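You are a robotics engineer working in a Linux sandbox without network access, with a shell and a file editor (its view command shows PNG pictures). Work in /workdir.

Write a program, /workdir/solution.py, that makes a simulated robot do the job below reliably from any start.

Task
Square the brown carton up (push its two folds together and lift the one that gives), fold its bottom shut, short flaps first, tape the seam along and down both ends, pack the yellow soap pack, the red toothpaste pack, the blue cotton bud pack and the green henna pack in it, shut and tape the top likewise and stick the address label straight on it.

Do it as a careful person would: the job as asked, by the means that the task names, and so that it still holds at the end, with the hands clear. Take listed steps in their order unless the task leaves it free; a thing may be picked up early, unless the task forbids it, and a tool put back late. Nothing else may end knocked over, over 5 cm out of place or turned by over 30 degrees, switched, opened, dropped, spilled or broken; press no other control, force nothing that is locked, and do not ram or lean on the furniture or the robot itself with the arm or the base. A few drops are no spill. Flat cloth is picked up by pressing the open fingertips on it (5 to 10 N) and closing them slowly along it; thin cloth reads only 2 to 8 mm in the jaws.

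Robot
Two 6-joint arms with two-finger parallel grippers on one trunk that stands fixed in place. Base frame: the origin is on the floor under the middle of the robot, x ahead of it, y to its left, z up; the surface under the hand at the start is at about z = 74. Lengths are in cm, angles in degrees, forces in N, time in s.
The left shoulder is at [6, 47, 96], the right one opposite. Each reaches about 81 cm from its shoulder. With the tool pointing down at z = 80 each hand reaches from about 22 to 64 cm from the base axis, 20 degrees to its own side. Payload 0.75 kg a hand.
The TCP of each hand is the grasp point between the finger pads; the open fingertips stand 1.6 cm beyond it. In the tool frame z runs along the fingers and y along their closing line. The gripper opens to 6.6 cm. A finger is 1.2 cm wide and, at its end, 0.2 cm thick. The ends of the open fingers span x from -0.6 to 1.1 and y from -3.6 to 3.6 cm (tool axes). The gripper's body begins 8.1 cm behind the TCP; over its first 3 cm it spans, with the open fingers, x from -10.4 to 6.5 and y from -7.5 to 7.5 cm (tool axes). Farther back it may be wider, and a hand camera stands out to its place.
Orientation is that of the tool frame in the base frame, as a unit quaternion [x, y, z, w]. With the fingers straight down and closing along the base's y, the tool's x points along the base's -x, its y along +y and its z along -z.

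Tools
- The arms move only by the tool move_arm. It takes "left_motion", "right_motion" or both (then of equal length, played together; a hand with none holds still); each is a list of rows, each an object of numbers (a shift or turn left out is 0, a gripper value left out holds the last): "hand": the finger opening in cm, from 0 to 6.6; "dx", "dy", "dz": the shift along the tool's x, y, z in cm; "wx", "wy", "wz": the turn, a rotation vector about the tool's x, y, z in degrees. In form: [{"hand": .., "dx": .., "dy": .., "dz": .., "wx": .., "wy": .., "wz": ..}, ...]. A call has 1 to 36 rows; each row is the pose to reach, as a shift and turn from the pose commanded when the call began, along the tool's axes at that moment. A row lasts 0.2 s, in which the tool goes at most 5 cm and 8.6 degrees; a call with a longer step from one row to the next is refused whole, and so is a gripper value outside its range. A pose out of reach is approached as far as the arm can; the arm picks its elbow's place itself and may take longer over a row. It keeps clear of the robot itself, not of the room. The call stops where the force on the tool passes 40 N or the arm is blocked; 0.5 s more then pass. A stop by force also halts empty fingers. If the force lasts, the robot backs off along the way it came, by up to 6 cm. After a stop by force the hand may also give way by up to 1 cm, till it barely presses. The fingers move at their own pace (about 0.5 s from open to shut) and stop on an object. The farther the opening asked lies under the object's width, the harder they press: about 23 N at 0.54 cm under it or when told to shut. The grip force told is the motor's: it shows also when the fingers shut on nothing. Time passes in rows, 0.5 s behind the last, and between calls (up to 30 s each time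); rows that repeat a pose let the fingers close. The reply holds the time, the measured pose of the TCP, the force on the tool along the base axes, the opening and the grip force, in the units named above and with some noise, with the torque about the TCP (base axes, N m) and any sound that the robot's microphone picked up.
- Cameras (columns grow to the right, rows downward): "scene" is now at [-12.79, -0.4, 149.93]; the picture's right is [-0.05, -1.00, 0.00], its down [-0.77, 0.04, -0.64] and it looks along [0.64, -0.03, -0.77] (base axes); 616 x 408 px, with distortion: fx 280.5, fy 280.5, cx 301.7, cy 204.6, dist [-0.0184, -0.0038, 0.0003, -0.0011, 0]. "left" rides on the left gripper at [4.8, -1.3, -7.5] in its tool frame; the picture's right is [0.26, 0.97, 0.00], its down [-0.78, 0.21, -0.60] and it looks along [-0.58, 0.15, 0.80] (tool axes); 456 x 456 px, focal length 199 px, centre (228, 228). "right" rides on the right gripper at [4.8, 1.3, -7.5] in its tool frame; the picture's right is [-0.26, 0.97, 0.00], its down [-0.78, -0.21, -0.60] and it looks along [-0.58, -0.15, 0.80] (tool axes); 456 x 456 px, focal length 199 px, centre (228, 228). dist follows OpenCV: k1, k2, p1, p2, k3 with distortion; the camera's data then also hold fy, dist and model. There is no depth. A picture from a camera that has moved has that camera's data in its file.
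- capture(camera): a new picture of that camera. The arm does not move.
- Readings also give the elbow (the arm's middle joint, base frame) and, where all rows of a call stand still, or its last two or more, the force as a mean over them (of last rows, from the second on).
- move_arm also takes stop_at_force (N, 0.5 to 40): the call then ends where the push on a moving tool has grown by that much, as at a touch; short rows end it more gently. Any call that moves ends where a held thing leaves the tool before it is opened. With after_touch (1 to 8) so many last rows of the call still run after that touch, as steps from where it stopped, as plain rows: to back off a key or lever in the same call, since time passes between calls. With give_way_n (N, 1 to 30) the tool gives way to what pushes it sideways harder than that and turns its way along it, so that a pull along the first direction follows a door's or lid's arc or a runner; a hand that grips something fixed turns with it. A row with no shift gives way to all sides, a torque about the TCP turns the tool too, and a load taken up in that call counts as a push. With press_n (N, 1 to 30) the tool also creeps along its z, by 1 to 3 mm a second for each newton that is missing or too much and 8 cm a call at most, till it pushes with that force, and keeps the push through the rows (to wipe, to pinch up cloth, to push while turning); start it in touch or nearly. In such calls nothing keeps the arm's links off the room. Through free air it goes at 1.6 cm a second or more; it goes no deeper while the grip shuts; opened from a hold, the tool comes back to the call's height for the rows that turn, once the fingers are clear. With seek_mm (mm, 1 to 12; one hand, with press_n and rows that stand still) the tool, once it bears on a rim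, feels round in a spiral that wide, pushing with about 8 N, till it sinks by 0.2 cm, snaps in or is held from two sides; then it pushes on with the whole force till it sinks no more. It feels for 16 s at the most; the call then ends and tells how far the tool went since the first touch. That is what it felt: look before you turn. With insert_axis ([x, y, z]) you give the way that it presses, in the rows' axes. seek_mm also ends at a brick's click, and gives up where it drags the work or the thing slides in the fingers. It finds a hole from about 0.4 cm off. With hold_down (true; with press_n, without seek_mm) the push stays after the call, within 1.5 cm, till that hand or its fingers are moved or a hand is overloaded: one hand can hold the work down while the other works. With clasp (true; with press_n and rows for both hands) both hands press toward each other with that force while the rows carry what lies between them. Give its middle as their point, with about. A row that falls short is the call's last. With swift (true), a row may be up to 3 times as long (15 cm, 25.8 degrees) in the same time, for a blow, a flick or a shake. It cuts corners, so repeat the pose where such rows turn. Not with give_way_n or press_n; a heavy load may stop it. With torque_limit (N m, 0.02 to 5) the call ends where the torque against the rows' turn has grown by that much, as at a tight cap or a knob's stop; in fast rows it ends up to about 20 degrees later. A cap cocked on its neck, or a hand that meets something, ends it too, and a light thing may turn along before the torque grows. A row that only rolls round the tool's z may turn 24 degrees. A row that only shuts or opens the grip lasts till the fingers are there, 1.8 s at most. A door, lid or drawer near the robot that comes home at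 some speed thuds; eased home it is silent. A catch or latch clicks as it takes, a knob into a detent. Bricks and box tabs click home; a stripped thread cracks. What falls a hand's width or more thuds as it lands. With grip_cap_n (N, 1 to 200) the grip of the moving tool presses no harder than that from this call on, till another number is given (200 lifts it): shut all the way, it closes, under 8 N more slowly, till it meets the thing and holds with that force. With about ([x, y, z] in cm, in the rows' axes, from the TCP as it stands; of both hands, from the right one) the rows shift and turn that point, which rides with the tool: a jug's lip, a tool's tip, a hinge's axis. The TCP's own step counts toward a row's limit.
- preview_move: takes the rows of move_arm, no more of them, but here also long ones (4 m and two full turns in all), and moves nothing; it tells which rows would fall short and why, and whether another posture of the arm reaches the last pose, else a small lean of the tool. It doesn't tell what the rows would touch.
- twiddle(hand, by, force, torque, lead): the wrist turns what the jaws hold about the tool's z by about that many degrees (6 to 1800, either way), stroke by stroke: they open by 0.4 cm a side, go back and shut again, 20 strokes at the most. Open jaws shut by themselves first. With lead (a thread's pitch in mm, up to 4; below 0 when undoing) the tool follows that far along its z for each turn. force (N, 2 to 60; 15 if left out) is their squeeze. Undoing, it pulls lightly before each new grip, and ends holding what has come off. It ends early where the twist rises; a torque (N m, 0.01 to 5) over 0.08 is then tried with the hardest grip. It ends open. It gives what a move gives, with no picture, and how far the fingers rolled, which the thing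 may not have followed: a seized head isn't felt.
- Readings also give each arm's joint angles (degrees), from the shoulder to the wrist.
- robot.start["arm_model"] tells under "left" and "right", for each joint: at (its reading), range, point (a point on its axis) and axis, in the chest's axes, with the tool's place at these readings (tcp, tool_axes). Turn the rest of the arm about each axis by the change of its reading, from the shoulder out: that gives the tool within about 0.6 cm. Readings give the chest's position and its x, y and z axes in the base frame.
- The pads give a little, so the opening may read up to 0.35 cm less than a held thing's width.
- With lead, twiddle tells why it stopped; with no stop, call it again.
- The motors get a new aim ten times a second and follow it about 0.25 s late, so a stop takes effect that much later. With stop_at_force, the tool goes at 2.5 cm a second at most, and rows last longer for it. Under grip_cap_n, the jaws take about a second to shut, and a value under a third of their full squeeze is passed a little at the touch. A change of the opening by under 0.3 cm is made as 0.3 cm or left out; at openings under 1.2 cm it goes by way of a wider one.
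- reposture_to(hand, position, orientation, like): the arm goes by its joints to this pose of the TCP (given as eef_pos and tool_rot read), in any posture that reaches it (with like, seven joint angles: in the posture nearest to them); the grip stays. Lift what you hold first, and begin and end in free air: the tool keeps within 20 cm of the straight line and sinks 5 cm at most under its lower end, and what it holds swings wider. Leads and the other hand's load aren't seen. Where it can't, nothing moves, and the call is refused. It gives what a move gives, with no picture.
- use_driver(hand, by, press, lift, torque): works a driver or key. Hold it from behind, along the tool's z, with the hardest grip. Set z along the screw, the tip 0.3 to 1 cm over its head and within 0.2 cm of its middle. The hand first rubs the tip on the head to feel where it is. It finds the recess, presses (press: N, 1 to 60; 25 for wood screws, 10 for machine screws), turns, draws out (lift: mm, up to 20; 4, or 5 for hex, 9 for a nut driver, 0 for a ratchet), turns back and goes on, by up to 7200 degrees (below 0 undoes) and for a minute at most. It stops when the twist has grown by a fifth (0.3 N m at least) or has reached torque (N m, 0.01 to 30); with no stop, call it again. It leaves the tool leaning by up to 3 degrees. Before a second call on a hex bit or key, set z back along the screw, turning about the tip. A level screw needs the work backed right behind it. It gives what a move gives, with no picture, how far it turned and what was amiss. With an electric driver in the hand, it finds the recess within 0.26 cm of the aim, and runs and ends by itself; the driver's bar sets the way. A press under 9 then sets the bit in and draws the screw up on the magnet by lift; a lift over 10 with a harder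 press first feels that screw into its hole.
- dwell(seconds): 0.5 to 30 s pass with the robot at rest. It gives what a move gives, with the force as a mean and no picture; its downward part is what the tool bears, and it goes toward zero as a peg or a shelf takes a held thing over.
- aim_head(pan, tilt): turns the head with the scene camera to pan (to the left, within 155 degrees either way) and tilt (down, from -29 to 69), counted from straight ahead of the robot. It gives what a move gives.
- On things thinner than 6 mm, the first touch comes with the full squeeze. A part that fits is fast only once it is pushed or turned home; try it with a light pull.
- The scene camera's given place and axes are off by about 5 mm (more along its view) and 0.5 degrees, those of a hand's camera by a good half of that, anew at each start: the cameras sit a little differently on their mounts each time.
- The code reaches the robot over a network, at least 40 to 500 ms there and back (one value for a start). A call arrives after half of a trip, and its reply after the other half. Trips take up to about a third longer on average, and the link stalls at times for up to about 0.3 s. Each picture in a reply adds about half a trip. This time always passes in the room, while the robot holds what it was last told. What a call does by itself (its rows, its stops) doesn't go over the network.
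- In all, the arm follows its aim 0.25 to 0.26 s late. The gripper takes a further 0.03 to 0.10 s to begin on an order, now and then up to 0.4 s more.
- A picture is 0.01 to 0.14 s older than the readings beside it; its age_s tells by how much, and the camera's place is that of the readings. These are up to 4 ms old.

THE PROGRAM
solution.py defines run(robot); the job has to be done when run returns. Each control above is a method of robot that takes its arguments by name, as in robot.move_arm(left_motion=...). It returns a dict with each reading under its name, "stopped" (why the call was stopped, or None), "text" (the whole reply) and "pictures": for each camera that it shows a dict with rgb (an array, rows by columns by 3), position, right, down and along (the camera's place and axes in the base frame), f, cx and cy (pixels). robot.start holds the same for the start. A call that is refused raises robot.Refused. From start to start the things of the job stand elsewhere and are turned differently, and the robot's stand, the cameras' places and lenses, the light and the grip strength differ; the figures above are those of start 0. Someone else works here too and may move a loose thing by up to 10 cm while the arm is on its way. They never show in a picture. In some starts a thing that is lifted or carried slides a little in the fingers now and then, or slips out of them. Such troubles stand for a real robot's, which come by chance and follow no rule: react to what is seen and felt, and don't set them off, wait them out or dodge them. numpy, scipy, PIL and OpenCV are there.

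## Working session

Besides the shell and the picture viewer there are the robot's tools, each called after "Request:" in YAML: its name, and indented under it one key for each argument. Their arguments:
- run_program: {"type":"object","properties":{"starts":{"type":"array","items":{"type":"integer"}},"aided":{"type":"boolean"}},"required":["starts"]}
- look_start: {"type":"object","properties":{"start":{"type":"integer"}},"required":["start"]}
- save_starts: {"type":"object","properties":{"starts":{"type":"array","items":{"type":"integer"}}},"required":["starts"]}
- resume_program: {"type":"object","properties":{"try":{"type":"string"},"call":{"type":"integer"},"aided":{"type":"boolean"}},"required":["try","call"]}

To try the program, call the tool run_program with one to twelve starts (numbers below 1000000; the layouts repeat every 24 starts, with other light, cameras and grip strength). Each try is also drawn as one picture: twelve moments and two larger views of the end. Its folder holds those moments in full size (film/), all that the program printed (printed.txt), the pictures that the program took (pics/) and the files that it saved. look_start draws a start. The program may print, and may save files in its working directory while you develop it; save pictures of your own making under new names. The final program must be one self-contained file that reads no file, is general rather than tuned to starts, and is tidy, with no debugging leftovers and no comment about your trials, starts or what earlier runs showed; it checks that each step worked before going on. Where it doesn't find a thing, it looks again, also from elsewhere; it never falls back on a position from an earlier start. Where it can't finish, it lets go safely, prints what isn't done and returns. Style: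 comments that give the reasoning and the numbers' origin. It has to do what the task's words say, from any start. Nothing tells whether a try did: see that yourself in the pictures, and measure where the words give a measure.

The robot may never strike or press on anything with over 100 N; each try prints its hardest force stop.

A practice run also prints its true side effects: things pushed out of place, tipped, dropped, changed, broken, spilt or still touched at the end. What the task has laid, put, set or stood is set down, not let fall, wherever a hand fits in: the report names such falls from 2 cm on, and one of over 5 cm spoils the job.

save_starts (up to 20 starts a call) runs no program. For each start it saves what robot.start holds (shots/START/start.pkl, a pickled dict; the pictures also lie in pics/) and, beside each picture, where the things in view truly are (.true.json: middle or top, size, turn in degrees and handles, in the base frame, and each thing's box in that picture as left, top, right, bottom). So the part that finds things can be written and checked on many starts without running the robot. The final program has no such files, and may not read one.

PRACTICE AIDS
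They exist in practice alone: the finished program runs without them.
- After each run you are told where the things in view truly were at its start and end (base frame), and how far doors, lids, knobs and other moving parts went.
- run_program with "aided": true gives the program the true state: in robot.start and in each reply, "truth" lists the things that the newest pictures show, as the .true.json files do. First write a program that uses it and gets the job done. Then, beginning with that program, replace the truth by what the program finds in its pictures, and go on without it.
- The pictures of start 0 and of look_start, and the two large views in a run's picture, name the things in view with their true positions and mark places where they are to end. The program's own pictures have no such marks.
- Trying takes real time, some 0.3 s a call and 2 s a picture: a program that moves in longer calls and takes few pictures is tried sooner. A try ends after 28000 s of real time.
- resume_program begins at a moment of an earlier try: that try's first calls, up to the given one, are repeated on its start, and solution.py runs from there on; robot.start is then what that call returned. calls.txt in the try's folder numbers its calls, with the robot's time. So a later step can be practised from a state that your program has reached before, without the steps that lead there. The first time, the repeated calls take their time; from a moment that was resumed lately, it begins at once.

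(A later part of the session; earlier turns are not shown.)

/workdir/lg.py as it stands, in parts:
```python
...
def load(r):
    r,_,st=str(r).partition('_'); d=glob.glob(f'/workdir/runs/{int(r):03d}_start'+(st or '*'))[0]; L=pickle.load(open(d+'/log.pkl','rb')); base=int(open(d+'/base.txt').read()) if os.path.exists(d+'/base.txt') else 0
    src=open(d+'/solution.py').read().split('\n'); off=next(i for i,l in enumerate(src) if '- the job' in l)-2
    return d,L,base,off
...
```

Request:
run_program:
  starts: [1,4,11,16]
  aided: true

```text
start 1: the program ran to its end; ended at 793 s after 381 calls; force stops 1, the hardest at 40 N; side effects: none; picture: runs/064_start1/film.png
truly, at the start (base frame, cm): brown carton middle [45.1, 6.3, 74.2], turned -80.0 degrees; yellow soap pack middle [42.9, 26.1, 76.4], turned 0.0 degrees; brown carton inside top [41.0, 5.6, 81.8], turned -80.0 degrees; red toothpaste pack middle [45.2, 35.1, 76.4], turned 0.0 degrees; blue cotton bud pack middle [60.4, 35.2, 76.6], turned 0.0 degrees; green henna pack middle [57.9, 26.2, 76.5], turned 0.0 degrees; address label middle [53.6, -48.1, 82.3], turned -96.0 degrees; beige parts board middle [51.4, 30.1, 74.4], turned -90.0 degrees; brown carton left wall middle [44.5, 9.8, 74.8], turned to 2.0 degrees (shut 90.0, open 0.0); brown carton left bottom flap middle [36.4, 8.4, 74.8], turned to 0.0 degrees (shut 90.0, open 0.0); brown carton left top flap middle [52.7, 11.2, 74.8], turned to 0.0 degrees (shut 90.0, open 0.0); brown carton back bottom flap middle [39.2, -9.9, 75.1], turned to 0.0 degrees (shut 90.0, open 0.0); brown carton front bottom flap middle [36.6, 4.8, 74.2], turned to 0.0 degrees (shut 90.0, open 0.0); brown carton front top flap middle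 [53.6, 7.8, 74.2], turned to 0.0 degrees (shut 90.0, open 0.0); brown carton back wall middle [47.7, -8.5, 75.1], turned to 178.0 degrees (shut 90.0, open 0.0); brown carton back top flap middle [56.2, -7.0, 75.1], turned to 0.0 degrees (shut 90.0, open 0.0)
truly, at the end (base frame, cm): brown carton middle [47.2, -10.2, 79.0], turned 166.0 degrees; blue cotton bud pack middle [47.9, 2.2, 79.6], turned -20.0 degrees; green henna pack middle [45.9, -5.1, 79.6], turned -17.0 degrees; address label middle [53.6, -48.1, 82.3], turned -96.0 degrees; label feeder middle [56.2, -48.4, 78.5], turned -96.0 degrees; black parts board middle [50.9, -40.8, 74.4], turned -96.0 degrees; red tape gun middle [51.8, -34.5, 77.7], turned -8.0 degrees; beige parts board middle [51.4, 30.1, 74.4], turned -90.0 degrees; brown carton front top flap middle [47.1, -10.6, 87.6], turned to -7.2 degrees (shut 90.0, open 0.0); yellow t-shirt middle [71.9, 51.2, 77.4], its own corners (two of the hem, then the upper outer ends) [[67.9, 49.0, 74.5], [71.6, 48.8, 74.6], [78.2, 43.3, 74.5], [71.7, 57.3, 77.8]], the middle of its top edge [76.5, 53.5, 74.6], 19% lying open; white wash tub middle [71.8, 50.0, 78.0], turned -90.0 degrees; brown carton back top flap middle [50.6, 5.9, 87.5], turned to -15.4 degrees (shut 90.0, open 0.0)
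truly, parts that move: brown carton left wall turns from 90 (shut) to 0 (open) degrees: 2 at the start, 2 to 135 on the way, 87.9 at the end; brown carton left bottom flap turns from 90 (shut) to 0 (open) degrees: 0 at the start, 0 to 172 on the way, 89.7 at the end; brown carton left top flap turns from 90 (shut) to 0 (open) degrees: 0 at the start, 0 to 172 on the way, 104.3 at the end; brown carton back bottom flap turns from 90 (shut) to 0 (open) degrees: 0 at the start, -1.5 to 90.8 on the way, 90 at the end; brown carton front bottom flap turns from 90 (shut) to 0 (open) degrees: 0 at the start, -1.5 to 90.7 on the way, 90 at the end; brown carton front top flap turns from 90 (shut) to 0 (open) degrees: 0 at the start, -95.1 to 6 on the way, -7.2 at the end; brown carton back wall turns from 90 (shut) to 0 (open) degrees: 178 at the start, 45 to 178 on the way, 92.1 at the end; brown carton back top flap turns from 90 (shut) to 0 (open) degrees: 0 at the start, -109 to 3.3 on the way, -15.4 at the end
#0 finding the carton @0 t=0
   lyi 45.1,6.3 y-80 c2 f0/0/0/0 
#1 squaring the carton up @19 t=30
   lyi 38.0,4.9 y-90 c2 f0/0/0/0 
squaring the carton up: stopped in row 4 (right hand): the arm was blocked (hand on something outside); the commanded pose is now the measured one
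   lyi 39.9,7.0 y-85 c2 f0/0/0/0 
   lyi 38.1,5.2 y-91 c2 f0/0/0/0 
squaring the carton up: stopped in row 4 (right hand): the arm was blocked (hand on something outside); the commanded pose is now the measured one
   lyi 40.3,7.3 y-87 c2 f0/0/0/0 
   lyi 37.7,5.1 y-90 c2 f0/0/0/0 
   lyi 37.8,6.0 y-91 c27 f0/0/0/0 
   lyi 37.1,-5.0 y-92 c90 f0/0/0/0 
#2 standing it bottom up @114 t=207
   bot 37.8,-5.1 y-86 c81 f0/0/0/0 
#3 folding the bottom's s @129 t=241
   bot 39.2,-10.9 y-33 c90 f106/114/0/-1 
#4 shutting and taping th @141 t=269
   bot 39.7,-10.9 y-34 c90 f95/104/53/53 
169:rr 171:rrrrr 177:rr 185:r 186:r 187:s    bot 39.5,-11.3 y-33 c87 f90/108/91/91 
#5 turning it over @200 t=415
   upr 35.2,-1.9 y-17 c90 f0/0/-0/-1 
#6 packing @217 t=453
   upr 38.8,-3.7 y-18 c90 f0/0/-0/-1 
   upr 38.6,-3.5 y-17 c90 f0/0/-55/-47 
   upr 38.6,-3.4 y-19 c93 f-0/0/-55/-47 
   upr 38.6,-3.4 y-19 c93 f-0/0/-55/-47 
   upr 38.6,-3.9 y-19 c93 f-0/0/-55/-47 
   upr 38.6,-3.9 y-19 c93 f-0/0/-55/-47 
   upr 38.5,-4.2 y-18 c90 f-0/0/-55/-47 
#7 shutting and taping th @317 t=626
   upr 38.8,-11.9 y-31 c93 f-0/0/-55/-47 
   upr 40.2,-6.9 y-20 c92 f95/104/54/-28 
folding the long flaps: stopped in row 18 (right hand): the force on the tool passed its limit at 40 N (the readings are from after the stop); the commanded pose is now the measured one
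   upr 44.2,-2.4 y-15 c90 f95/104/-16/-8 
folding the long flaps: stopped in row 14 (left hand): the arm was blocked (hand on something outside); the commanded pose is now the measured one
   upr 48.8,-2.6 y-12 c90 f95/104/-15/-7 
taping: folding the long flaps did not work
   upr 48.8,-2.6 y-12 c90 f95/104/-15/-7 
FAILED taping did not work

start 4: the program ran to its end; ended at 148 s after 73 calls; force stops 0; side effects: none; picture: runs/064_start4/film.png
truly, at the start (base frame, cm): yellow soap pack middle [41.5, 26.0, 76.4], turned -2.0 degrees; brown carton inside top [43.0, 6.0, 81.8], turned -102.0 degrees; red toothpaste pack middle [44.0, 35.0, 76.4], turned -2.0 degrees; blue cotton bud pack middle [59.2, 34.6, 76.6], turned -2.0 degrees; green henna pack middle [56.5, 25.6, 76.5], turned -2.0 degrees; address label middle [56.2, -45.8, 82.3], turned -82.0 degrees; brown carton back bottom flap middle [35.6, -7.8, 75.1], turned to 0.0 degrees (shut 90.0, open 0.0); brown carton back wall middle [44.1, -9.6, 75.1], turned to 178.0 degrees (shut 90.0, open 0.0); brown carton front bottom flap middle [38.7, 6.9, 74.2], turned to 0.0 degrees (shut 90.0, open 0.0); brown carton left bottom flap middle [39.7, 10.2, 74.8], turned to 0.0 degrees (shut 90.0, open 0.0); brown carton back top flap middle [52.6, -11.3, 75.1], turned to 0.0 degrees (shut 90.0, open 0.0); brown carton left wall middle [47.8, 8.6, 74.8], turned to 2.0 degrees (shut 90.0, open 0.0); brown carton front top flap middle [55.6, 3.4, 74.2], turned to 0.0 degrees (shut 90.0, open 0.0); brown carton left top flap middle [55.9, 6.9, 74.8], turned to 0.0 degrees (shut 90.0, open 0.0); beige parts board middle [50.1, 29.8, 74.4], turned -92.0 degrees; red tape gun middle [50.7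, -32.6, 77.7], turned 8.0 degrees
truly, at the end (base frame, cm): yellow soap pack middle [41.5, 26.0, 76.4], turned -2.0 degrees; brown carton inside top [43.0, 6.0, 81.8], turned -102.0 degrees; red toothpaste pack middle [44.0, 35.0, 76.4], turned -2.0 degrees; blue cotton bud pack middle [59.2, 34.6, 76.6], turned -2.0 degrees; green henna pack middle [56.5, 25.6, 76.5], turned -2.0 degrees; address label middle [56.2, -45.8, 82.3], turned -82.0 degrees; label feeder middle [58.8, -45.4, 78.5], turned -82.0 degrees; black parts board middle [51.7, -39.3, 74.4], turned -82.0 degrees; red tape gun middle [50.7, -32.6, 77.7], turned 8.0 degrees; beige parts board middle [50.1, 29.8, 74.4], turned -92.0 degrees; yellow t-shirt middle [71.9, 51.2, 77.4], its own corners (two of the hem, then the upper outer ends) [[67.9, 49.0, 74.5], [71.6, 48.8, 74.6], [78.2, 43.3, 74.5], [71.7, 57.3, 77.8]], the middle of its top edge [76.5, 53.5, 74.6], 19% lying open; white wash tub middle [71.8, 50.0, 78.0], turned -90.0 degrees; brown carton right top flap middle [51.5, -14.7, 74.4], turned to -0.0 degrees (shut 90.0, open 0.0)
truly, parts that move: brown carton back bottom flap turns from 90 (shut) to 0 (open) degrees: 0 at the start, 0 to 0 on the way, 0 at the end; brown carton back wall turns from 90 (shut) to 0 (open) degrees: 178 at the start, 178 to 178 on the way, 178 at the end; brown carton front bottom flap turns from 90 (shut) to 0 (open) degrees: 0 at the start, 0 to 0 on the way, 0 at the end; brown carton left bottom flap turns from 90 (shut) to 0 (open) degrees: 0 at the start, 0 to 0 on the way, 0 at the end; brown carton back top flap turns from 90 (shut) to 0 (open) degrees: 0 at the start, 0 to 0 on the way, 0 at the end; brown carton left wall turns from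 90 (shut) to 0 (open) degrees: 2 at the start, 2 to 2 on the way, 2 at the end; brown carton front top flap turns from 90 (shut) to 0 (open) degrees: 0 at the start, 0 to 0 on the way, 0 at the end; brown carton left top flap turns from 90 (shut) to 0 (open) degrees: 0 at the start, 0 to 0 on the way, 0 at the end
#0 finding the carton @0 t=0
   unseen
#1 squaring the carton up @19 t=30
squaring the carton up: the carton has been moved
   unseen
squaring the carton up: the carton has been moved
   unseen
squaring the carton up: the carton has been moved
   unseen
squaring the carton up: the carton has been moved
   unseen
squaring the carton up: the carton has been moved
   unseen
squaring the carton up: the carton has been moved
   unseen
FAILED squaring the carton up did not work

start 11: the program ran to its end; ended at 401 s after 198 calls; force stops 1, the hardest at 40 N; side effects: none; picture: runs/064_start11/film.png
truly, at the start (base frame, cm): brown carton middle [37.0, 5.7, 74.2], turned -87.0 degrees; yellow soap pack middle [31.5, 25.5, 76.4], turned -1.0 degrees; brown carton inside top [32.8, 5.5, 81.8], turned -87.0 degrees; red toothpaste pack middle [34.0, 34.4, 76.4], turned -1.0 degrees; blue cotton bud pack middle [49.2, 34.1, 76.6], turned -1.0 degrees; green henna pack middle [46.5, 25.2, 76.5], turned -1.0 degrees; address label middle [44.4, -47.0, 82.3], turned -92.0 degrees; brown carton back wall middle [37.8, -9.3, 75.1], turned to 178.0 degrees (shut 90.0, open 0.0); brown carton back bottom flap middle [29.2, -9.7, 75.1], turned to 0.0 degrees (shut 90.0, open 0.0); brown carton back top flap middle [46.4, -8.8, 75.1], turned to 0.0 degrees (shut 90.0, open 0.0); brown carton front bottom flap middle [28.4, 5.3, 74.2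], turned to 0.0 degrees (shut 90.0, open 0.0); beige parts board middle [40.1, 29.3, 74.4], turned -91.0 degrees; brown carton left wall middle [36.9, 9.2, 74.8], turned to 2.0 degrees (shut 90.0, open 0.0); brown carton left bottom flap middle [28.6, 8.8, 74.8], turned to 0.0 degrees (shut 90.0, open 0.0); brown carton front top flap middle [45.7, 6.1, 74.2], turned to 0.0 degrees (shut 90.0, open 0.0); brown carton left top flap middle [45.1, 9.6, 74.8], turned to 0.0 degrees (shut 90.0, open 0.0)
truly, at the end (base frame, cm): brown carton middle [35.8, -10.9, 85.3], turned 71.0 degrees; yellow soap pack middle [31.5, 25.5, 76.4], turned -1.0 degrees; red toothpaste pack middle [34.0, 34.4, 76.4], turned -1.0 degrees; blue cotton bud pack middle [49.2, 34.1, 76.6], turned -1.0 degrees; green henna pack middle [46.5, 25.2, 76.5], turned -1.0 degrees; address label middle [44.4, -47.0, 82.3], turned -92.0 degrees; label feeder middle [47.0, -47.1, 78.5], turned -92.0 degrees; red tape gun middle [42.2, -32.6, 77.7], turned -2.0 degrees; black parts board middle [41.2, -39.9, 74.4], turned -92.0 degrees; beige parts board middle [40.1, 29.3, 74.4], turned -91.0 degrees; yellow t-shirt middle [61.9, 51.2, 77.4], its own corners (two of the hem, then the upper outer ends) [[57.9, 49.0, 74.5], [61.6, 48.8, 74.6], [68.2, 43.3, 74.5], [61.7, 57.3, 77.8]], the middle of its top edge [66.5, 53.5, 74.6], 19% lying open; white wash tub middle [61.8, 50.0, 78.0], turned -90.0 degrees; brown carton front bottom flap middle [41.5, -8.9, 85.4], turned to 90.8 degrees (shut 90.0, open 0.0); brown carton left bottom flap middle [41.7, -5.1, 92.8], turned to 101.5 degrees (shut 90.0, open 0.0); brown carton left wall middle [38.2, -3.9, 96.5], turned to 88.6 degrees (shut 90.0, open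 0.0); brown carton front top flap middle [27.6, -8.1, 85.3], turned to -1.4 degrees (shut 90.0, open 0.0)
truly, parts that move: brown carton back wall turns from 90 (shut) to 0 (open) degrees: 178 at the start, 45 to 178 on the way, 91.4 at the end; brown carton back bottom flap turns from 90 (shut) to 0 (open) degrees: 0 at the start, 0 to 91.2 on the way, 90.9 at the end; brown carton back top flap turns from 90 (shut) to 0 (open) degrees: 0 at the start, -1.8 to 1.8 on the way, 1.2 at the end; brown carton front bottom flap turns from 90 (shut) to 0 (open) degrees: 0 at the start, 0 to 91 on the way, 90.8 at the end; brown carton left wall turns from 90 (shut) to 0 (open) degrees: 2 at the start, 2 to 135 on the way, 88.6 at the end; brown carton left bottom flap turns from 90 (shut) to 0 (open) degrees: 0 at the start, 0 to 168.1 on the way, 101.5 at the end; brown carton front top flap turns from 90 (shut) to 0 (open) degrees: 0 at the start, -1.9 to 3.4 on the way, -1.4 at the end; brown carton left top flap turns from 90 (shut) to 0 (open) degrees: 0 at the start, -0.2 to 0 on the way, -0.1 at the end
#0 finding the carton @0 t=0
   lyi 37.0,5.7 y-87 c2 f0/0/0/0 
#1 squaring the carton up @19 t=27
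   lyi 34.7,4.7 y-90 c2 f0/0/0/0 
squaring the carton up: stopped in row 4 (left hand): the force on the tool passed its limit at 40 N (the readings are from after the stop); the commanded pose is now the measured one
   lyi 34.7,4.5 y-90 c2 f0/0/0/0 
   lyi 34.6,4.3 y-90 c25 f0/0/0/0 
66:t    lyi 32.8,3.5 y-92 c34 f0/0/0/0 
   lyi 31.8,-8.0 y-94 c91 f0/0/0/0 
#2 standing it bottom up @93 t=162
   bot 38.9,-5.0 y-95 c92 f0/-0/0/0 
#3 folding the bottom's s @108 t=195
   bot 39.1,-10.7 y-35 c90 f106/101/0/1 
#4 shutting and taping th @118 t=222
   bot 39.0,-10.7 y-34 c90 f95/101/54/53 
145:rr 147:rrrr 153:rrr 161:rrr 163:s    bot 39.2,-10.8 y-33 c89 f90/90/90/91 
#5 turning it over @176 t=361
   lyi 35.8,-10.7 y70 c89 f0/0/0/0 t89
turning the carton over: the right hand can't reach [ 45. -17.  93.]
   lyi 35.8,-10.7 y70 c89 f0/0/0/0 t89
turning the carton over: the right hand can't reach [ 45. -17.  93.]
   lyi 35.8,-10.7 y70 c89 f0/0/0/0 t89
FAILED turning the carton over did not work

start 16: the program ran to its end; ended at 232 s after 127 calls; force stops 0; side effects: none; picture: runs/064_start16/film.png
truly, at the start (base frame, cm): brown carton middle [48.8, 4.1, 74.2], turned -100.0 degrees; yellow soap pack middle [49.5, 27.4, 76.4], turned 86.0 degrees; brown carton inside top [44.6, 4.8, 81.8], turned -100.0 degrees; red toothpaste pack middle [40.7, 30.4, 76.4], turned 86.0 degrees; blue cotton bud pack middle [41.8, 45.5, 76.6], turned 86.0 degrees; green henna pack middle [50.6, 42.4, 76.5], turned 86.0 degrees; address label middle [57.4, -49.4, 82.3], turned -93.0 degrees; brown carton back bottom flap middle [37.8, -9.2, 75.1], turned to 0.0 degrees (shut 90.0, open 0.0); brown carton front bottom flap middle [40.3, 5.6, 74.2], turned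 to 0.0 degrees (shut 90.0, open 0.0); brown carton back wall middle [46.3, -10.6, 75.1], turned to 178.0 degrees (shut 90.0, open 0.0); brown carton left bottom flap middle [41.2, 9.0, 74.8], turned to 0.0 degrees (shut 90.0, open 0.0); beige parts board middle [46.1, 36.2, 74.4], turned -4.0 degrees; brown carton left wall middle [49.4, 7.6, 74.8], turned to 2.0 degrees (shut 90.0, open 0.0); brown carton back top flap middle [54.8, -12.1, 75.1], turned to 0.0 degrees (shut 90.0, open 0.0); brown carton front top flap middle [57.3, 2.7, 74.2], turned to 0.0 degrees (shut 90.0, open 0.0); brown carton left top flap middle [57.5, 6.2, 74.8], turned to 0.0 degrees (shut 90.0, open 0.0)
truly, at the end (base frame, cm): brown carton middle [38.2, -18.7, 86.4], turned -35.0 degrees; yellow soap pack middle [49.5, 27.4, 76.4], turned 86.0 degrees; brown carton inside top [42.6, -12.4, 90.6], turned -35.0 degrees; red toothpaste pack middle [40.7, 30.4, 76.4], turned 86.0 degrees; blue cotton bud pack middle [41.8, 45.5, 76.6], turned 86.0 degrees; green henna pack middle [50.6, 42.4, 76.5], turned 86.0 degrees; address label middle [57.4, -49.4, 82.3], turned -93.0 degrees; brown carton front bottom flap middle [38.2, -18.7, 95.0], turned to 0.3 degrees (shut 90.0, open 0.0); beige parts board middle [46.1, 36.2, 74.4], turned -4.0 degrees; label feeder middle [60.0, -49.5, 78.5], turned -93.0 degrees; black parts board middle [54.2, -42.3, 74.4], turned -93.0 degrees; red tape gun middle [54.4, -35.5, 77.7], turned -3.0 degrees; brown carton right bottom flap middle [48.8, -16.7, 89.9], turned to 103.9 degrees (shut 90.0, open 0.0); brown carton right wall middle [51.8, -18.9, 86.4], turned to 89.6 degrees (shut 90.0, open 0.0); brown carton front top flap middle [38.2, -18.7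, 77.8], turned to -0.7 degrees (shut 90.0, open 0.0); brown carton right top flap middle [51.8, -18.9, 78.2], turned to 0.1 degrees (shut 90.0, open 0.0)
truly, parts that move: brown carton back bottom flap turns from 90 (shut) to 0 (open) degrees: 0 at the start, -1.5 to 0.4 on the way, -1.5 at the end; brown carton front bottom flap turns from 90 (shut) to 0 (open) degrees: 0 at the start, -0.1 to 0.3 on the way, 0.3 at the end; brown carton back wall turns from 90 (shut) to 0 (open) degrees: 178 at the start, 45 to 178 on the way, 90.4 at the end; brown carton left bottom flap turns from 90 (shut) to 0 (open) degrees: 0 at the start, 0 to 165.8 on the way, 98.1 at the end; brown carton left wall turns from 90 (shut) to 0 (open) degrees: 2 at the start, 2 to 135 on the way, 89.6 at the end; brown carton back top flap turns from 90 (shut) to 0 (open) degrees: 0 at the start, -2.5 to 1.9 on the way, 1 at the end; brown carton front top flap turns from 90 (shut) to 0 (open) degrees: 0 at the start, -0.7 to 0.2 on the way, -0.7 at the end; brown carton left top flap turns from 90 (shut) to 0 (open) degrees: 0 at the start, -2.4 to 0.2 on the way, -1.4 at the end
#0 finding the carton @0 t=0
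   lyi 48.8,4.1 y-100 c2 f0/0/0/0 
#1 squaring the carton up @19 t=29
   lyi 41.8,4.8 y-89 c2 f0/0/0/0 
squaring the carton up: stopped in row 4 (right hand): the arm was blocked (hand on something outside); the commanded pose is now the measured one
   lyi 43.8,7.5 y-84 c2 f0/0/0/0 
   lyi 41.7,5.0 y-89 c2 f0/0/0/0 
   lyi 42.0,4.6 y-89 c27 f0/0/0/0 
   lyi 42.1,-8.5 y-87 c90 f0/0/0/0 
#2 standing it bottom up @88 t=160
   bot 41.4,-4.2 y-99 c96 f0/-0/0/0 
#3 folding the bottom's s @103 t=193
   bot 42.6,-12.4 y-35 c90 f98/104/0/0 
#4 shutting and taping th @115 t=222
folding the long flaps: the left hand can't reach [ 51.   1. 108.]
   bot 42.6,-12.4 y-35 c90 f98/104/0/0 
folding the long flaps: the left hand can't reach [ 51.   1. 108.]
   bot 42.6,-12.4 y-35 c90 f98/104/0/0 
folding the long flaps: the left hand can't reach [ 51.   1. 108.]
   bot 42.6,-12.4 y-35 c90 f98/104/0/0 
taping: folding the long flaps did not work
   bot 42.6,-12.4 y-35 c90 f98/104/0/0 
FAILED taping did not work
```

```bash
cd /workdir; python3 lg.py 64_1 30 98 a | grep -v "withdraw\|park\|slide_fl\|carton\|still_th" | cut -c1-190; echo; python3 lg.py 64_11 30 70 a | grep -v "withdraw\|park\|slide_fl\|carton\|still_th" | cut -c1-190
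```

```text
30 lift_fol:208  l[37.9 17.1 74.4]e[-0.   1.   0.4]o0.0 C[38.0, 4.9, 74.2]y-90t0 
31 lift_fol:212  l[37.9 16.6 74.5]e[ 2.4  3.4 -0. ]o0.0 r[ 38.2 -21.2  74.2]e[ 1.6 -3.3 -0.7]o0.0 C[38.1, 5.5, 74.2]y-90t0 
32 lift_fol:219  l[37.6 16.6 74.4]e[ 2.   2.9 -0.3]o0.0 r[ 37.9 -21.2  74.8]e[ 1.3 -3.6 -1.4]o0.0 C[37.8, 5.4, 74.4]y-90t1 
33 lift_fol:219  l[37.6 16.6 74.4]e[ 1.6  2.4 -0.2]o0.0 r[ 37.8 -21.   76. ]e[ 0.9 -3.1 -1.2]o0.0 C[37.7, 5.4, 74.7]y-90t3 
34 lift_fol:219  l[37.6 16.6 74.4]e[ 1.   1.5 -0.1]o0.0 r[ 37.9 -20.8  77.5]e[ 0.4 -2.1 -1. ]o0.0 C[37.7, 5.5, 75.2]y-90t5 
35 lift_fol:219  l[37.8 16.9 74.4]e[0.7 1.  0.1]o0.0 r[ 38.4 -20.1  79.9]e[ 0.5 -1.6 -0.7]o0.0 C[38.0, 5.8, 75.9]y-89t9 
36 lift_fol:219  l[38.3 17.5 74.4]e[1.  1.4 0.2]o0.0 r[ 39.  -19.2  82.5]e[ 1.1 -2.5 -0.8]o0.0 C[38.5, 6.5, 76.6]y-89t13 
37 lift_fol:219  l[38.8 18.1 74.3]e[1.4 1.7 0.2]o0.0 r[ 41.1 -18.1  84.8]e[ 3.2 -5.  -0.6]o0.0 C[39.5, 7.3, 77.3]y-87t17 
38 lift_fol:219  STOP 4 (right hand): the arm was blocked (hand on  l[38.9 18.3 74.4]e[0. 0. 0.]o0.0 r[ 42.  -17.8  85. ]e[0. 0. 0.]o0.0 C[39.8, 7.5, 77.4]y-85t17 
53 lift_fol:204  l[38.4 17.  79.2]e[ 0.  -0.4  0.2]o0.0 r[ 37.7 -21.2  79.1]e[0.1 0.8 0.1]o0.0 C[38.1, 5.2, 74.2]y-91t0 
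55 lift_fol:206  l[38.2 17.5 74.2]e[-0.1  0.1  0.1]o0.0 r[ 37.2 -22.   74. ]e[-0.4 -0.  -0.1]o0.0 C[38.1, 5.2, 74.2]y-91t0 
56 lift_fol:208  l[38.5 17.4 74.4]e[0.2 1.  0.4]o0.0 C[38.1, 5.2, 74.2]y-91t0 
57 lift_fol:212  l[38.5 16.9 74.5]e[ 2.9  3.7 -0. ]o0.0 r[ 37.6 -20.9  74.2]e[ 1.5 -3.6 -0.8]o0.0 C[38.5, 5.7, 74.3]y-91t0 
58 lift_fol:219  l[38.4 16.8 74.5]e[ 2.6  3.3 -0.4]o0.0 r[ 37.4 -21.   75. ]e[ 1.4 -3.8 -1.2]o0.0 C[38.3, 5.7, 74.5]y-91t1 
59 lift_fol:219  l[38.1 17.  74.4]e[ 1.9  2.9 -0.3]o0.0 r[ 37.2 -20.7  76. ]e[ 1.  -3.1 -1.1]o0.0 C[38.1, 5.8, 74.7]y-91t3 
60 lift_fol:219  l[38.1 17.  74.4]e[ 1.2  1.9 -0.1]o0.0 r[ 37.3 -20.4  77.6]e[ 0.5 -2.1 -0.9]o0.0 C[38.1, 5.8, 75.2]y-91t5 
61 lift_fol:219  l[38.2 17.  74.4]e[0.7 1.1 0. ]o0.0 r[ 37.7 -20.   79.9]e[ 0.5 -1.7 -0.6]o0.0 C[38.3, 6.0, 75.9]y-91t9 
62 lift_fol:219  l[38.9 17.8 74.4]e[1.2 1.6 0.1]o0.0 r[ 38.4 -18.8  82.7]e[ 1.  -2.4 -0.5]o0.0 C[39.0, 6.9, 76.7]y-91t13 
63 lift_fol:219  l[39.4 18.4 74.4]e[1.5 1.9 0.1]o0.0 r[ 40.4 -17.8  84.9]e[ 3.  -4.9 -0.4]o0.0 C[39.9, 7.6, 77.4]y-88t17 
64 lift_fol:219  STOP 4 (right hand): the arm was blocked (hand on  l[39.5 18.6 74.4]e[0. 0. 0.]o0.0 r[ 41.5 -17.6  85.2]e[0. 0. 0.]o0.0 C[40.3, 7.8, 77.4]y-87t17 
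79 lift_fol:204  l[37.8 16.7 78.9]e[ 0.1 -0.6 -0.1]o0.0 r[ 37.9 -21.6  79. ]e[ 0.2  0.5 -0. ]o0.0 C[37.7, 5.1, 74.2]y-90t0 
81 lift_fol:206  l[37.5 17.5 74.2]e[-0.2  0.2  0.1]o0.0 r[ 37.4 -22.   74. ]e[-0.3  0.1 -0.1]o0.0 C[37.7, 5.1, 74.2]y-90t0 
82 lift_fol:208  l[37.9 17.4 74.4]e[0.2 1.1 0.4]o0.0 C[37.7, 5.1, 74.2]y-90t0 
83 lift_fol:212  l[38.  16.9 74.5]e[ 3.1  4.1 -0.2]o0.0 r[ 37.7 -20.9  74.2]e[ 1.9 -3.8 -0.8]o0.0 C[37.9, 5.8, 74.2]y-90t0 
84 lift_fol:219  l[37.9 16.9 74.5]e[ 2.7  3.5 -0.4]o0.0 r[ 37.6 -20.9  75. ]e[ 1.8 -4.1 -1.4]o0.0 C[37.8, 5.8, 74.5]y-90t1 
85 lift_fol:219  l[37.8 17.  74.4]e[ 2.2  3.1 -0.3]o0.0 r[ 37.4 -20.5  76.1]e[ 1.2 -3.3 -1.1]o0.0 C[37.7, 5.9, 74.2]y-90t0 lw9
86 lift_fol:219  l[37.8 17.1 74.4]e[ 1.4  2.  -0.1]o0.0 r[ 37.4 -20.   77.7]e[ 0.6 -2.  -0.8]o0.0 C[37.7, 6.0, 74.2]y-90t0 lw16
87 lift_fol:219  l[38.  17.2 74.4]e[1.  1.3 0.1]o0.0 r[ 37.7 -19.5  80.1]e[ 0.4 -1.4 -0.6]o0.0 C[37.8, 6.1, 74.7]y-90t3 lw18
88 lift_fol:219  l[38.1 17.4 74.4]e[0.9 1.1 0.2]o0.0 r[ 37.8 -17.4  82.9]e[ 0.4 -1.2 -0.4]o0.0 C[37.9, 6.1, 74.2]y-90t0 lw38
89 lift_fol:219  l[38.1 17.4 74.4]e[0.7 0.9 0.2]o0.0 r[ 38.9 -14.6  85.9]e[ 1.5 -1.8  0.5]o0.0 C[38.3, 6.0, 74.2]y-88t0 lw55
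90 lift_fol:219  l[38.1 17.4 74.4]e[0.7 0.8 0.2]o0.0 r[ 37.5 -10.   86.8]e[ 0.2 -0.6 -0.1]o0.0 C[37.8, 5.9, 74.3]y-91t0 lw76
91 jaws:91  r[ 37.5 -10.   86.8]e[ 0.2 -0.6 -0.1]o0.0 C[37.8, 5.9, 74.3]y-91t0 lw76
92 lift_fol:222  r[ 37.1 -18.5  86.5]e[-0.1 -0.1 -0.3]o0.0 C[37.8, 6.0, 74.2]y-91t0 lw27
93 lift_fol:223  l[38.  21.7 88.3]e[-0.1  0.3 -0.1]o0.0 r[ 37.1 -21.7  94.7]e[-0.1 -0.3 -0.1]o0.0 C[37.8, 6.0, 74.2]y-91t0 lw27
94 lift_fol:225  l[ 40.   46.5 102.3]e[-0.5  0.5 -0.1]o0.0 r[ 40.1 -46.4 102.4]e[-0.4 -0.4 -0. ]o0.0 C[37.8, 6.0, 74.2]y-91t0 lw27
96 overbend:246  l[37.9 19.1 86.1]e[-0.2 -0.5 -0.3]o0.0 r[ 37.  -22.7  87.8]e[-0.3  0.3 -0.2]o6.0 C[37.8, 6.0, 74.2]y-91t0 lw27
98 overbend:248  l[38.1 17.6 75.1]e[0.1 0.  0.1]o0.0 r[ 37.5 -16.7  79.5]e[0.1 0.3 0.1]o6.0 C[37.8, 6.3, 74.2]y-91t0 lw24

30 lift_fol:208  STOP 4 (left hand): the force on the tool passed i l[35.  16.8 74.2]e[0. 0. 0.]o0.0 C[34.7, 4.5, 74.2]y-90t0 
38 lift_fol:204  l[34.5 16.7 79.2]e[-0.2  0.   0.2]o0.0 r[ 34.7 -22.3  79. ]e[0.  0.4 0. ]o0.0 C[34.7, 4.5, 74.2]y-90t0 
40 lift_fol:206  l[34.7 16.5 74.1]e[-0.  -0.2  0. ]o0.0 r[ 34.6 -22.8  74.2]e[-0.1 -0.1  0.1]o0.0 C[34.7, 4.5, 74.2]y-90t0 
41 lift_fol:208  l[35.1 16.2 74. ]e[0.4 0.5 0. ]o0.0 C[34.7, 4.5, 74.2]y-90t0 
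42 lift_fol:212  l[34.9 15.8 74. ]e[ 2.4  2.8 -0.3]o0.0 r[ 34.9 -21.3  74.4]e[ 1.5 -2.8 -0.6]o0.0 C[34.7, 4.4, 74.2]y-89t1 
43 lift_fol:219  l[34.9 15.8 74. ]e[ 2.3  2.8 -0.3]o0.0 r[ 34.9 -21.3  75.3]e[ 1.3 -3.4 -1.1]o0.0 C[34.7, 4.4, 74.2]y-89t1 lw6
44 lift_fol:219  l[35. 16. 74.]e[ 2.   2.5 -0.3]o0.0 r[ 34.8 -21.   76.4]e[ 1.  -2.7 -0.9]o0.0 C[34.7, 4.5, 74.2]y-90t0 lw10
45 lift_fol:219  l[35. 16. 74.]e[ 1.4  1.6 -0.1]o0.0 r[ 34.8 -20.8  77.9]e[ 0.5 -1.8 -0.8]o0.0 C[34.7, 4.5, 74.2]y-90t0 lw15
46 lift_fol:219  l[35. 16. 74.]e[1.  1.  0.1]o0.0 r[ 35.2 -20.4  80.2]e[ 0.6 -1.6 -0.6]o0.0 C[34.8, 4.5, 74.8]y-89t3 lw16
47 lift_fol:219  l[35.  16.1 74. ]e[0.8 0.7 0.1]o0.0 r[ 35.4 -18.3  83.1]e[ 0.7 -1.4 -0.3]o0.0 C[34.9, 4.4, 74.2]y-89t0 lw38
48 lift_fol:219  l[35.  16.1 73.9]e[0.7 0.5 0.2]o0.0 r[ 36.4 -15.3  86. ]e[ 1.7 -2.   0.4]o0.0 C[35.2, 4.4, 74.2]y-87t0 lw53
49 lift_fol:219  l[35.  16.1 73.9]e[0.7 0.5 0.2]o0.0 r[ 36.3 -10.9  88.3]e[ 1.7 -1.1  1.2]o0.0 C[35.3, 4.3, 74.2]y-87t0 lw73
50 jaws:91  r[ 36.3 -10.9  88.3]e[ 1.7 -1.   1.3]o0.0 C[35.3, 4.3, 74.2]y-87t0 lw73
51 lift_fol:222  r[ 34.7 -19.2  87. ]e[ 0.1 -0.3 -0.1]o0.0 C[34.6, 4.3, 74.2]y-90t0 lw25
52 lift_fol:223  l[35.  20.  87.7]e[ 0.   0.  -0.3]o0.0 r[ 34.7 -22.2  94.8]e[ 0.1 -0.3 -0.2]o0.0 C[34.6, 4.3, 74.2]y-90t0 lw25
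53 lift_fol:225  l[ 40.6  46.  102.2]e[ 0.1  0.  -0.2]o0.0 r[ 40.2 -46.6 102.4]e[-0.2 -0.6 -0. ]o0.0 C[34.6, 4.3, 74.2]y-90t0 
55 overbend:246  l[34.3 17.9 86.8]e[-0.3  0.   0.4]o0.0 r[ 34.6 -24.7  87.2]e[-0.1  0.3 -0.3]o6.0 C[34.6, 4.3, 74.2]y-90t0 lw25
57 overbend:248  l[34.7 15.9 74.7]e[ 0.1 -0.  -0.4]o0.0 r[ 34.8 -19.   79.3]e[ 0.1 -0.   0.4]o6.0 C[34.6, 4.3, 74.2]y-90t0 lw25
58 overbend:267  l[34.8 15.7 74.7]e[ 0.4  0.2 -0.4]o0.0 r[ 34.7 -16.4  81.5]e[ 0.1 -0.3 -0. ]o4.0 C[34.7, 4.2, 74.2]y-90t0 lw34
59 overbend:267  l[34.7 13.5 74.8]e[ 0.4  0.2 -0.4]o0.0 r[ 34.7 -16.3  84.4]e[ 0.1 -0.3 -0. ]o4.0 C[34.5, 2.0, 74.4]y-90t1 lw46
60 overbend:267  l[35.4 10.7 74.8]e[ 1.1  0.7 -0.4]o0.0 r[ 34.6 -16.9  86.7]e[ 0.2 -0.5 -0.1]o4.1 C[34.9, -0.8, 74.8]y-92t3 lw54
61 overbend:267  l[35.7  7.9 74.7]e[ 1.4  1.2 -0.5]o0.0 r[ 34.6 -17.6  88.1]e[ 0.4 -0.6  0.2]o4.2 C[35.0, -3.8, 75.0]y-93t4 lw65
62 overbend:267  STOP 3 (right hand): the held thing left the tool; l[34.9  5.1 74.5]e[0. 0. 0.]o0.0 r[ 34.1 -16.8  88.1]e[0. 0. 0.]o4.0 C[34.3, -6.9, 74.3]y-93t0 lw89
63 overbend:267  l[34.3  5.5 74. ]e[ 0.1  0.3 -1.2]o0.0 r[ 34.3 -16.4  88.4]e[0.2 0.1 0.3]o3.9 C[34.2, -6.4, 74.4]y-91t1 lw87
64 overbend:267  l[34.3  4.6 74.5]e[ 0.1  0.2 -0.6]o0.0 r[ 34.3 -16.4  88.3]e[ 0.2 -0.2  0.3]o3.9 C[34.2, -7.3, 74.7]y-91t1 lw93
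65 overbend:267  l[34.5  4.6 74.6]e[ 0.2  0.2 -0.6]o0.0 r[ 34.5 -15.5  88.2]e[ 0.3 -0.3  0.4]o4.0 C[34.4, -7.3, 74.7]y-91t1 lw97
66 overbend:256  thud l[34.4 16.2 90.8]e[ 0.2 -0.2 -0.4]o0.0 C[32.9, 2.6, 74.2]y-92t0 lw39
67 overbend:267  r[ 34.2 -13.3  87.7]e[-0.1  0.2  0.5]o3.9 C[32.9, 2.6, 74.2]y-92t0 lw39
68 overbend:267  r[ 34.3 -10.3  86.5]e[-0.2  0.1  0.4]o3.9 C[32.9, 2.6, 74.2]y-92t0 lw39
69 overbend:267  r[34.3 -6.3 84. ]e[0.1 0.2 0.5]o3.9 C[32.8, 3.5, 74.2]y-92t0 lw35
70 overbend:267  r[ 34.1 -10.5  87.6]e[-0.2  0.1  0.3]o3.9 C[32.8, 3.5, 74.2]y-92t0 lw34
```

```bash
cd /workdir; python3 lg.py 64_11 177 187 a | cut -c1-200; python3 lg.py 64_1 201 211 a | cut -c1-200; python3 lg.py 64_1 330 352 a | cut -c1-220; python3 - <<'E'
from lg import *
d,L,b,o=load('64_11')
for n in (29,30,40,41): e=L[n-1]; print(n,e.get('left_force'),e.get('left_wrist_torque'),e.get('stopped'))
E
```

```text
177 step:575  l[45.5 -1.  92.9]e[-0.2 -0.  -0.4]o0.0 r[ 45.  -37.3  97.5]e[-0.   0.3  0.1]o6.6 C[34.8, -17.1, 86.4]y-33t90 bbf91 fbf91 lbf103 lw89
178 step:575 repost C[34.8, -17.1, 86.4]y-33t90 bbf91 fbf91 lbf103 lw89
179 step:575 repost C[34.8, -17.1, 86.4]y-33t90 bbf91 fbf91 lbf103 lw89
180 step:575  r[ 32.2 -20.3  92.9]e[-0.4  0.3 -0.4]o6.6 C[34.8, -17.1, 86.4]y-33t90 bbf91 fbf91 lbf103 lw89
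181 still_th:761 scene C[34.8, -17.1, 86.4]y-33t90 bbf91 fbf91 lbf103 lw89
182 step:577  l[45.2 -1.7 85.3]e[0.1 0.1 0. ]o0.0 r[ 33.5 -19.9  85.3]e[ 0.2 -0.1 -0. ]o6.6 C[34.8, -17.1, 86.4]y-33t90 bbf91 fbf91 lbf103 lw89
183 step:578  l[43.6 -3.9 85. ]e[ 6.2  4.3 -0.5]o0.0 r[ 34.8 -17.7  85.5]e[ 0.1 -0.9 -0.5]o6.6 C[34.9, -17.5, 86.4]y-35t90 bbf91 fbf91 lbf103 lw89
184 step:579  l[42.   4.4 86.4]e[4.4 3.2 0.3]o0.0 r[ 34.8 -10.3  85.2]e[-0.3 -0.8 -1.3]o6.6 C[36.4, -10.8, 89.8]y-178t96 bbf91 fbf91 lbf102 lw89
185 step:579  l[42.5  4.8 84.3]e[4.7 3.  0.8]o0.0 r[ 35.4 -10.1  82.7]e[-0.  -1.1 -1.1]o6.6 C[37.9, -10.9, 87.6]y166t94 bbf91 fbf91 lbf102 lw89
186 step:580  l[42.6  5.  81. ]e[4.8 3.1 0.5]o0.0 r[35.8 -9.9 80. ]e[ 0.3 -1.  -0.8]o6.6 C[36.4, -10.2, 86.1]y177t91 bbf91 fbf91 lbf102 lw89
187 step:581  l[42.7  8.2 79.9]e[-0.1  0.1 -0.3]o0.0 r[ 35.1 -13.1  80. ]e[ 0.  -0.1 -0.2]o6.6 C[35.8, -10.9, 85.3]y71t89 bbf91 fbf91 lbf102 lw89
201 step:575  l[45.  -2.2 93. ]e[-0.8 -0.8 -0.3]o0.0 r[ 45.8 -38.4  97.8]e[0.2 0.2 0.1]o6.6 C[35.1, -17.6, 86.4]y-33t90 bbf91 fbf91 lbf104 lw87 rbf108
202 step:575 repost C[35.1, -17.6, 86.4]y-33t90 bbf91 fbf91 lbf104 lw87 rbf108
203 step:575 repost C[35.1, -17.6, 86.4]y-33t90 bbf91 fbf91 lbf104 lw87 rbf108
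204 step:575  r[ 32.6 -21.   92.6]e[-0.6  0.2 -0.7]o6.6 C[35.1, -17.6, 86.4]y-33t90 bbf91 fbf91 lbf104 lw87 rbf108
205 still_th:761 scene C[35.1, -17.6, 86.4]y-33t90 bbf91 fbf91 lbf104 lw87 rbf108
206 step:577  l[45.4 -2.1 85.3]e[ 0.1  0.2 -0. ]o0.0 r[ 34.1 -20.3  85.4]e[0.3 0.1 0.1]o6.6 C[35.1, -17.6, 86.4]y-33t90 bbf91 fbf91 lbf104 lw87 rbf108
207 step:578  l[44.2 -3.9 85. ]e[ 6.5  4.7 -0.5]o0.0 r[ 35.7 -18.6  85.5]e[ 0.6 -1.2 -0.5]o6.6 C[35.7, -17.9, 86.4]y-33t90 bbf91 fbf91 lbf104 lw87 rbf108
208 step:579  l[41.7  5.  85.5]e[ 4.1  3.8 -0.7]o0.0 r[ 35.8 -10.8  85.7]e[ 0.7 -1.2 -0.8]o6.6 C[33.7, -9.4, 86.3]y159t98 bbf91 fbf91 lbf104 lw87 rbf105
209 step:579  l[41.7  5.7 82.8]e[ 3.9  3.8 -0.6]o0.0 r[ 36.4 -10.5  83. ]e[ 0.9 -1.5 -0.9]o6.6 C[34.1, -8.9, 83.7]y161t97 bbf91 fbf91 lbf104 lw87 rbf104
210 step:580  l[42.   5.7 80. ]e[ 4.2  3.9 -0.5]o0.0 r[ 36.6 -10.4  80. ]e[ 1.  -1.5 -0.9]o6.6 C[34.4, -8.8, 80.7]y160t96 bbf91 fbf91 lbf104 lw87 rbf104
211 step:581  l[42.8  8.6 79.7]e[-0.1  0.5 -0.4]o0.0 r[ 35.2 -13.   79.9]e[ 0.1  0.1 -0.2]o6.6 C[33.0, -9.2, 79.0]y161t90 bbf91 fbf91 lbf103 lw87 rbf103
330 carton:764 scene C[35.1, -18.7, 79.0]y149t90 fbf90 ftf-47 lbf90 lw87
331 fold_top:390  l[25.3 -1.3 92.2]e[-0.3 -0.4 -0.3]o0.0 r[ 54.8 -18.8  92.5]e[ 0. -0. -0.]o6.5 C[35.1, -18.7, 79.0]y149t90 bbf90 btf-50 ftf-47 lbf90 lw87 rbf90
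332 fold_top:391  l[28.4 -2.2 89.1]e[0.1 0.3 0.1]o0.0 r[ 54.5 -18.8  88.4]e[ 0.1 -0.3 -0.1]o6.5 C[35.1, -18.7, 79.0]y149t90 bbf90 btf-50 ftf-47 lbf90 lw87 rbf90
333 fold_top:392  l[34.7 -6.3 82.9]e[ 2.4 -0.8  4.4]o0.0 r[ 50.4 -16.1  81.8]e[ 0.7 -0.4  0.6]o6.5 C[35.1, -18.8, 79.0]y149t90 bbf90 btf-50 fbf90 ftf-47 lbf90 ltf124 lw87 rbf90 rtf104
334 fold_top:394  STOP 27 (right hand): the held thing left the tool r[ 49.7 -15.5  81.3]e[0. 0. 0.]o0.8 C[34.8, -18.8, 79.0]y148t90 bbf90 btf-50 fbf90 ftf-47 lbf90 ltf166 lw87 rbf90 rtf103
335 fold_top:394  STOP 1 (right hand): the held thing left the tool; r[ 49.6 -15.6  81.3]e[0. 0. 0.]o0.6 C[34.7, -18.8, 79.0]y148t90 bbf90 btf-50 fbf90 ftf-47 lbf90 ltf172 lw87 rbf90 rtf103
336 fold_top:394  r[ 49.6 -15.7  81.3]e[-0.  0.  0.]o0.6 C[34.7, -18.8, 79.0]y147t90 bbf90 btf-50 fbf90 ftf-47 lbf90 ltf172 lw87 rbf90 rtf103
337 fold_top:394  r[ 49.6 -15.7  81.3]e[-0.  0.  0.]o0.6 C[34.7, -18.8, 79.0]y147t90 bbf90 btf-50 fbf90 ftf-47 lbf90 ltf172 lw87 rbf90 rtf101
338 fold_top:395  r[ 50.  -15.6  93.8]e[0.4 0.  0.4]o6.0 C[34.7, -18.8, 79.0]y147t90 bbf90 btf-50 fbf90 ftf-47 lbf90 ltf105 lw87 rbf90 rtf100
339 fold_lon:376  r[ 57.1 -31.   99.2]e[ 0.3 -0.1  0.8]o0.0 C[34.7, -18.8, 79.0]y147t90 bbf90 btf-50 fbf90 ftf-47 lbf90 ltf105 lw87 rbf90 rtf100
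340 fold_lon:376 repost C[34.7, -18.8, 79.0]y147t90 bbf90 btf-50 fbf90 ftf-47 lbf90 ltf105 lw87 rbf90 rtf100
341 fold_lon:376  r[ 29.6 -27.7  96.3]e[ 0.3 -0.1  0.3]o0.0 C[34.7, -18.8, 79.0]y147t90 bbf90 btf-50 fbf90 ftf-47 lbf90 ltf105 lw87 rbf90 rtf100
342 fold_lon:377  r[ 32.2 -23.3  85.9]e[ 0.3  0.1 -0.2]o0.0 C[34.7, -18.8, 79.0]y148t90 bbf90 btf-50 fbf90 ftf-47 lbf90 ltf105 lw87 rbf90 rtf99
343 fold_lon:378  r[ 37.5 -14.1  83.5]e[ 0.1 -0.2 -0.1]o0.0 C[38.0, -12.8, 79.0]y156t90 bbf90 btf-50 fbf90 ftf-28 lbf90 ltf105 lw87 rbf90 rtf98
344 step:404  r[ 36.4 -14.9  81.7]e[-0.2 -0.2 -0.3]o0.0 C[38.0, -12.8, 79.0]y156t90 bbf90 btf-50 fbf90 ftf-28 lbf90 ltf105 lw87 rbf90 rtf98
345 step:405  l[ 32.8  -0.3 101.7]e[1.5 0.5 4.4]o0.0 C[38.0, -12.8, 79.0]y156t90 bbf90 btf-50 fbf90 ftf-28 lbf90 ltf105 lw87 rbf90 rtf61
346 fold_lon:376  l[ 40.6  -3.9 105.1]e[1.4 0.9 5.5]o0.0 C[38.0, -12.8, 79.0]y156t90 bbf90 btf-50 fbf90 ftf-28 lbf90 ltf105 lw87 rbf90 rtf61
347 fold_lon:376 repost C[38.0, -12.8, 79.0]y156t90 bbf90 btf-50 fbf90 ftf-28 lbf90 ltf105 lw87 rbf90 rtf61
348 fold_lon:376  l[48.6  4.5 95.1]e[ 0.1  0.5 -0.2]o0.0 C[38.0, -12.8, 79.0]y156t90 bbf90 btf-50 fbf90 ftf-28 lbf90 ltf105 lw87 rbf90 rtf61
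349 fold_lon:377  l[45.9 -0.6 85.7]e[ 0.  -0.3  0.4]o0.0 C[37.2, -14.4, 79.0]y156t90 bbf90 btf-81 fbf90 ftf-28 lbf90 ltf105 lw87 rbf90 rtf61
350 fold_lon:378  l[42.5 -9.  86.4]e[3.2 0.8 3.8]o0.0 C[37.8, -15.2, 79.0]y156t90 bbf90 fbf90 ftf-28 lbf90 ltf105 lw88 rbf90 rtf61
351 wait:-97 dwell C[37.8, -15.2, 79.0]y156t90 bbf90 fbf90 ftf-28 lbf90 ltf105 lw88 rbf90 rtf61
352 step:411  l[41.3 -8.  88.1]e[ 0.2  0.2 -1. ]o0.0 r[ 36.5 -15.9  88.5]e[-0.  -0.2 -0.6]o0.0 C[37.4, -14.8, 80.3]y158t95 bbf90 fbf90 ftf-19 lbf90 ltf104 lw88 rbf90 rtf61
29 [-1.2, 1.4, 9.7] [0.21, 0.25, -0.17] None
30 [1.4, -1.8, -0.5] [-0.05, -0.17, 0.17] stopped in row 4 (left hand): the force on the tool passed its limit at 40 N (the readings are from after the stop); the commanded pose is now the measured one
40 [-0.2, 1.9, 9.4] [0.24, 0.31, -0.17] None
41 [-0.1, 5.0, 10.6] [0.13, -0.2, -0.06] None
```

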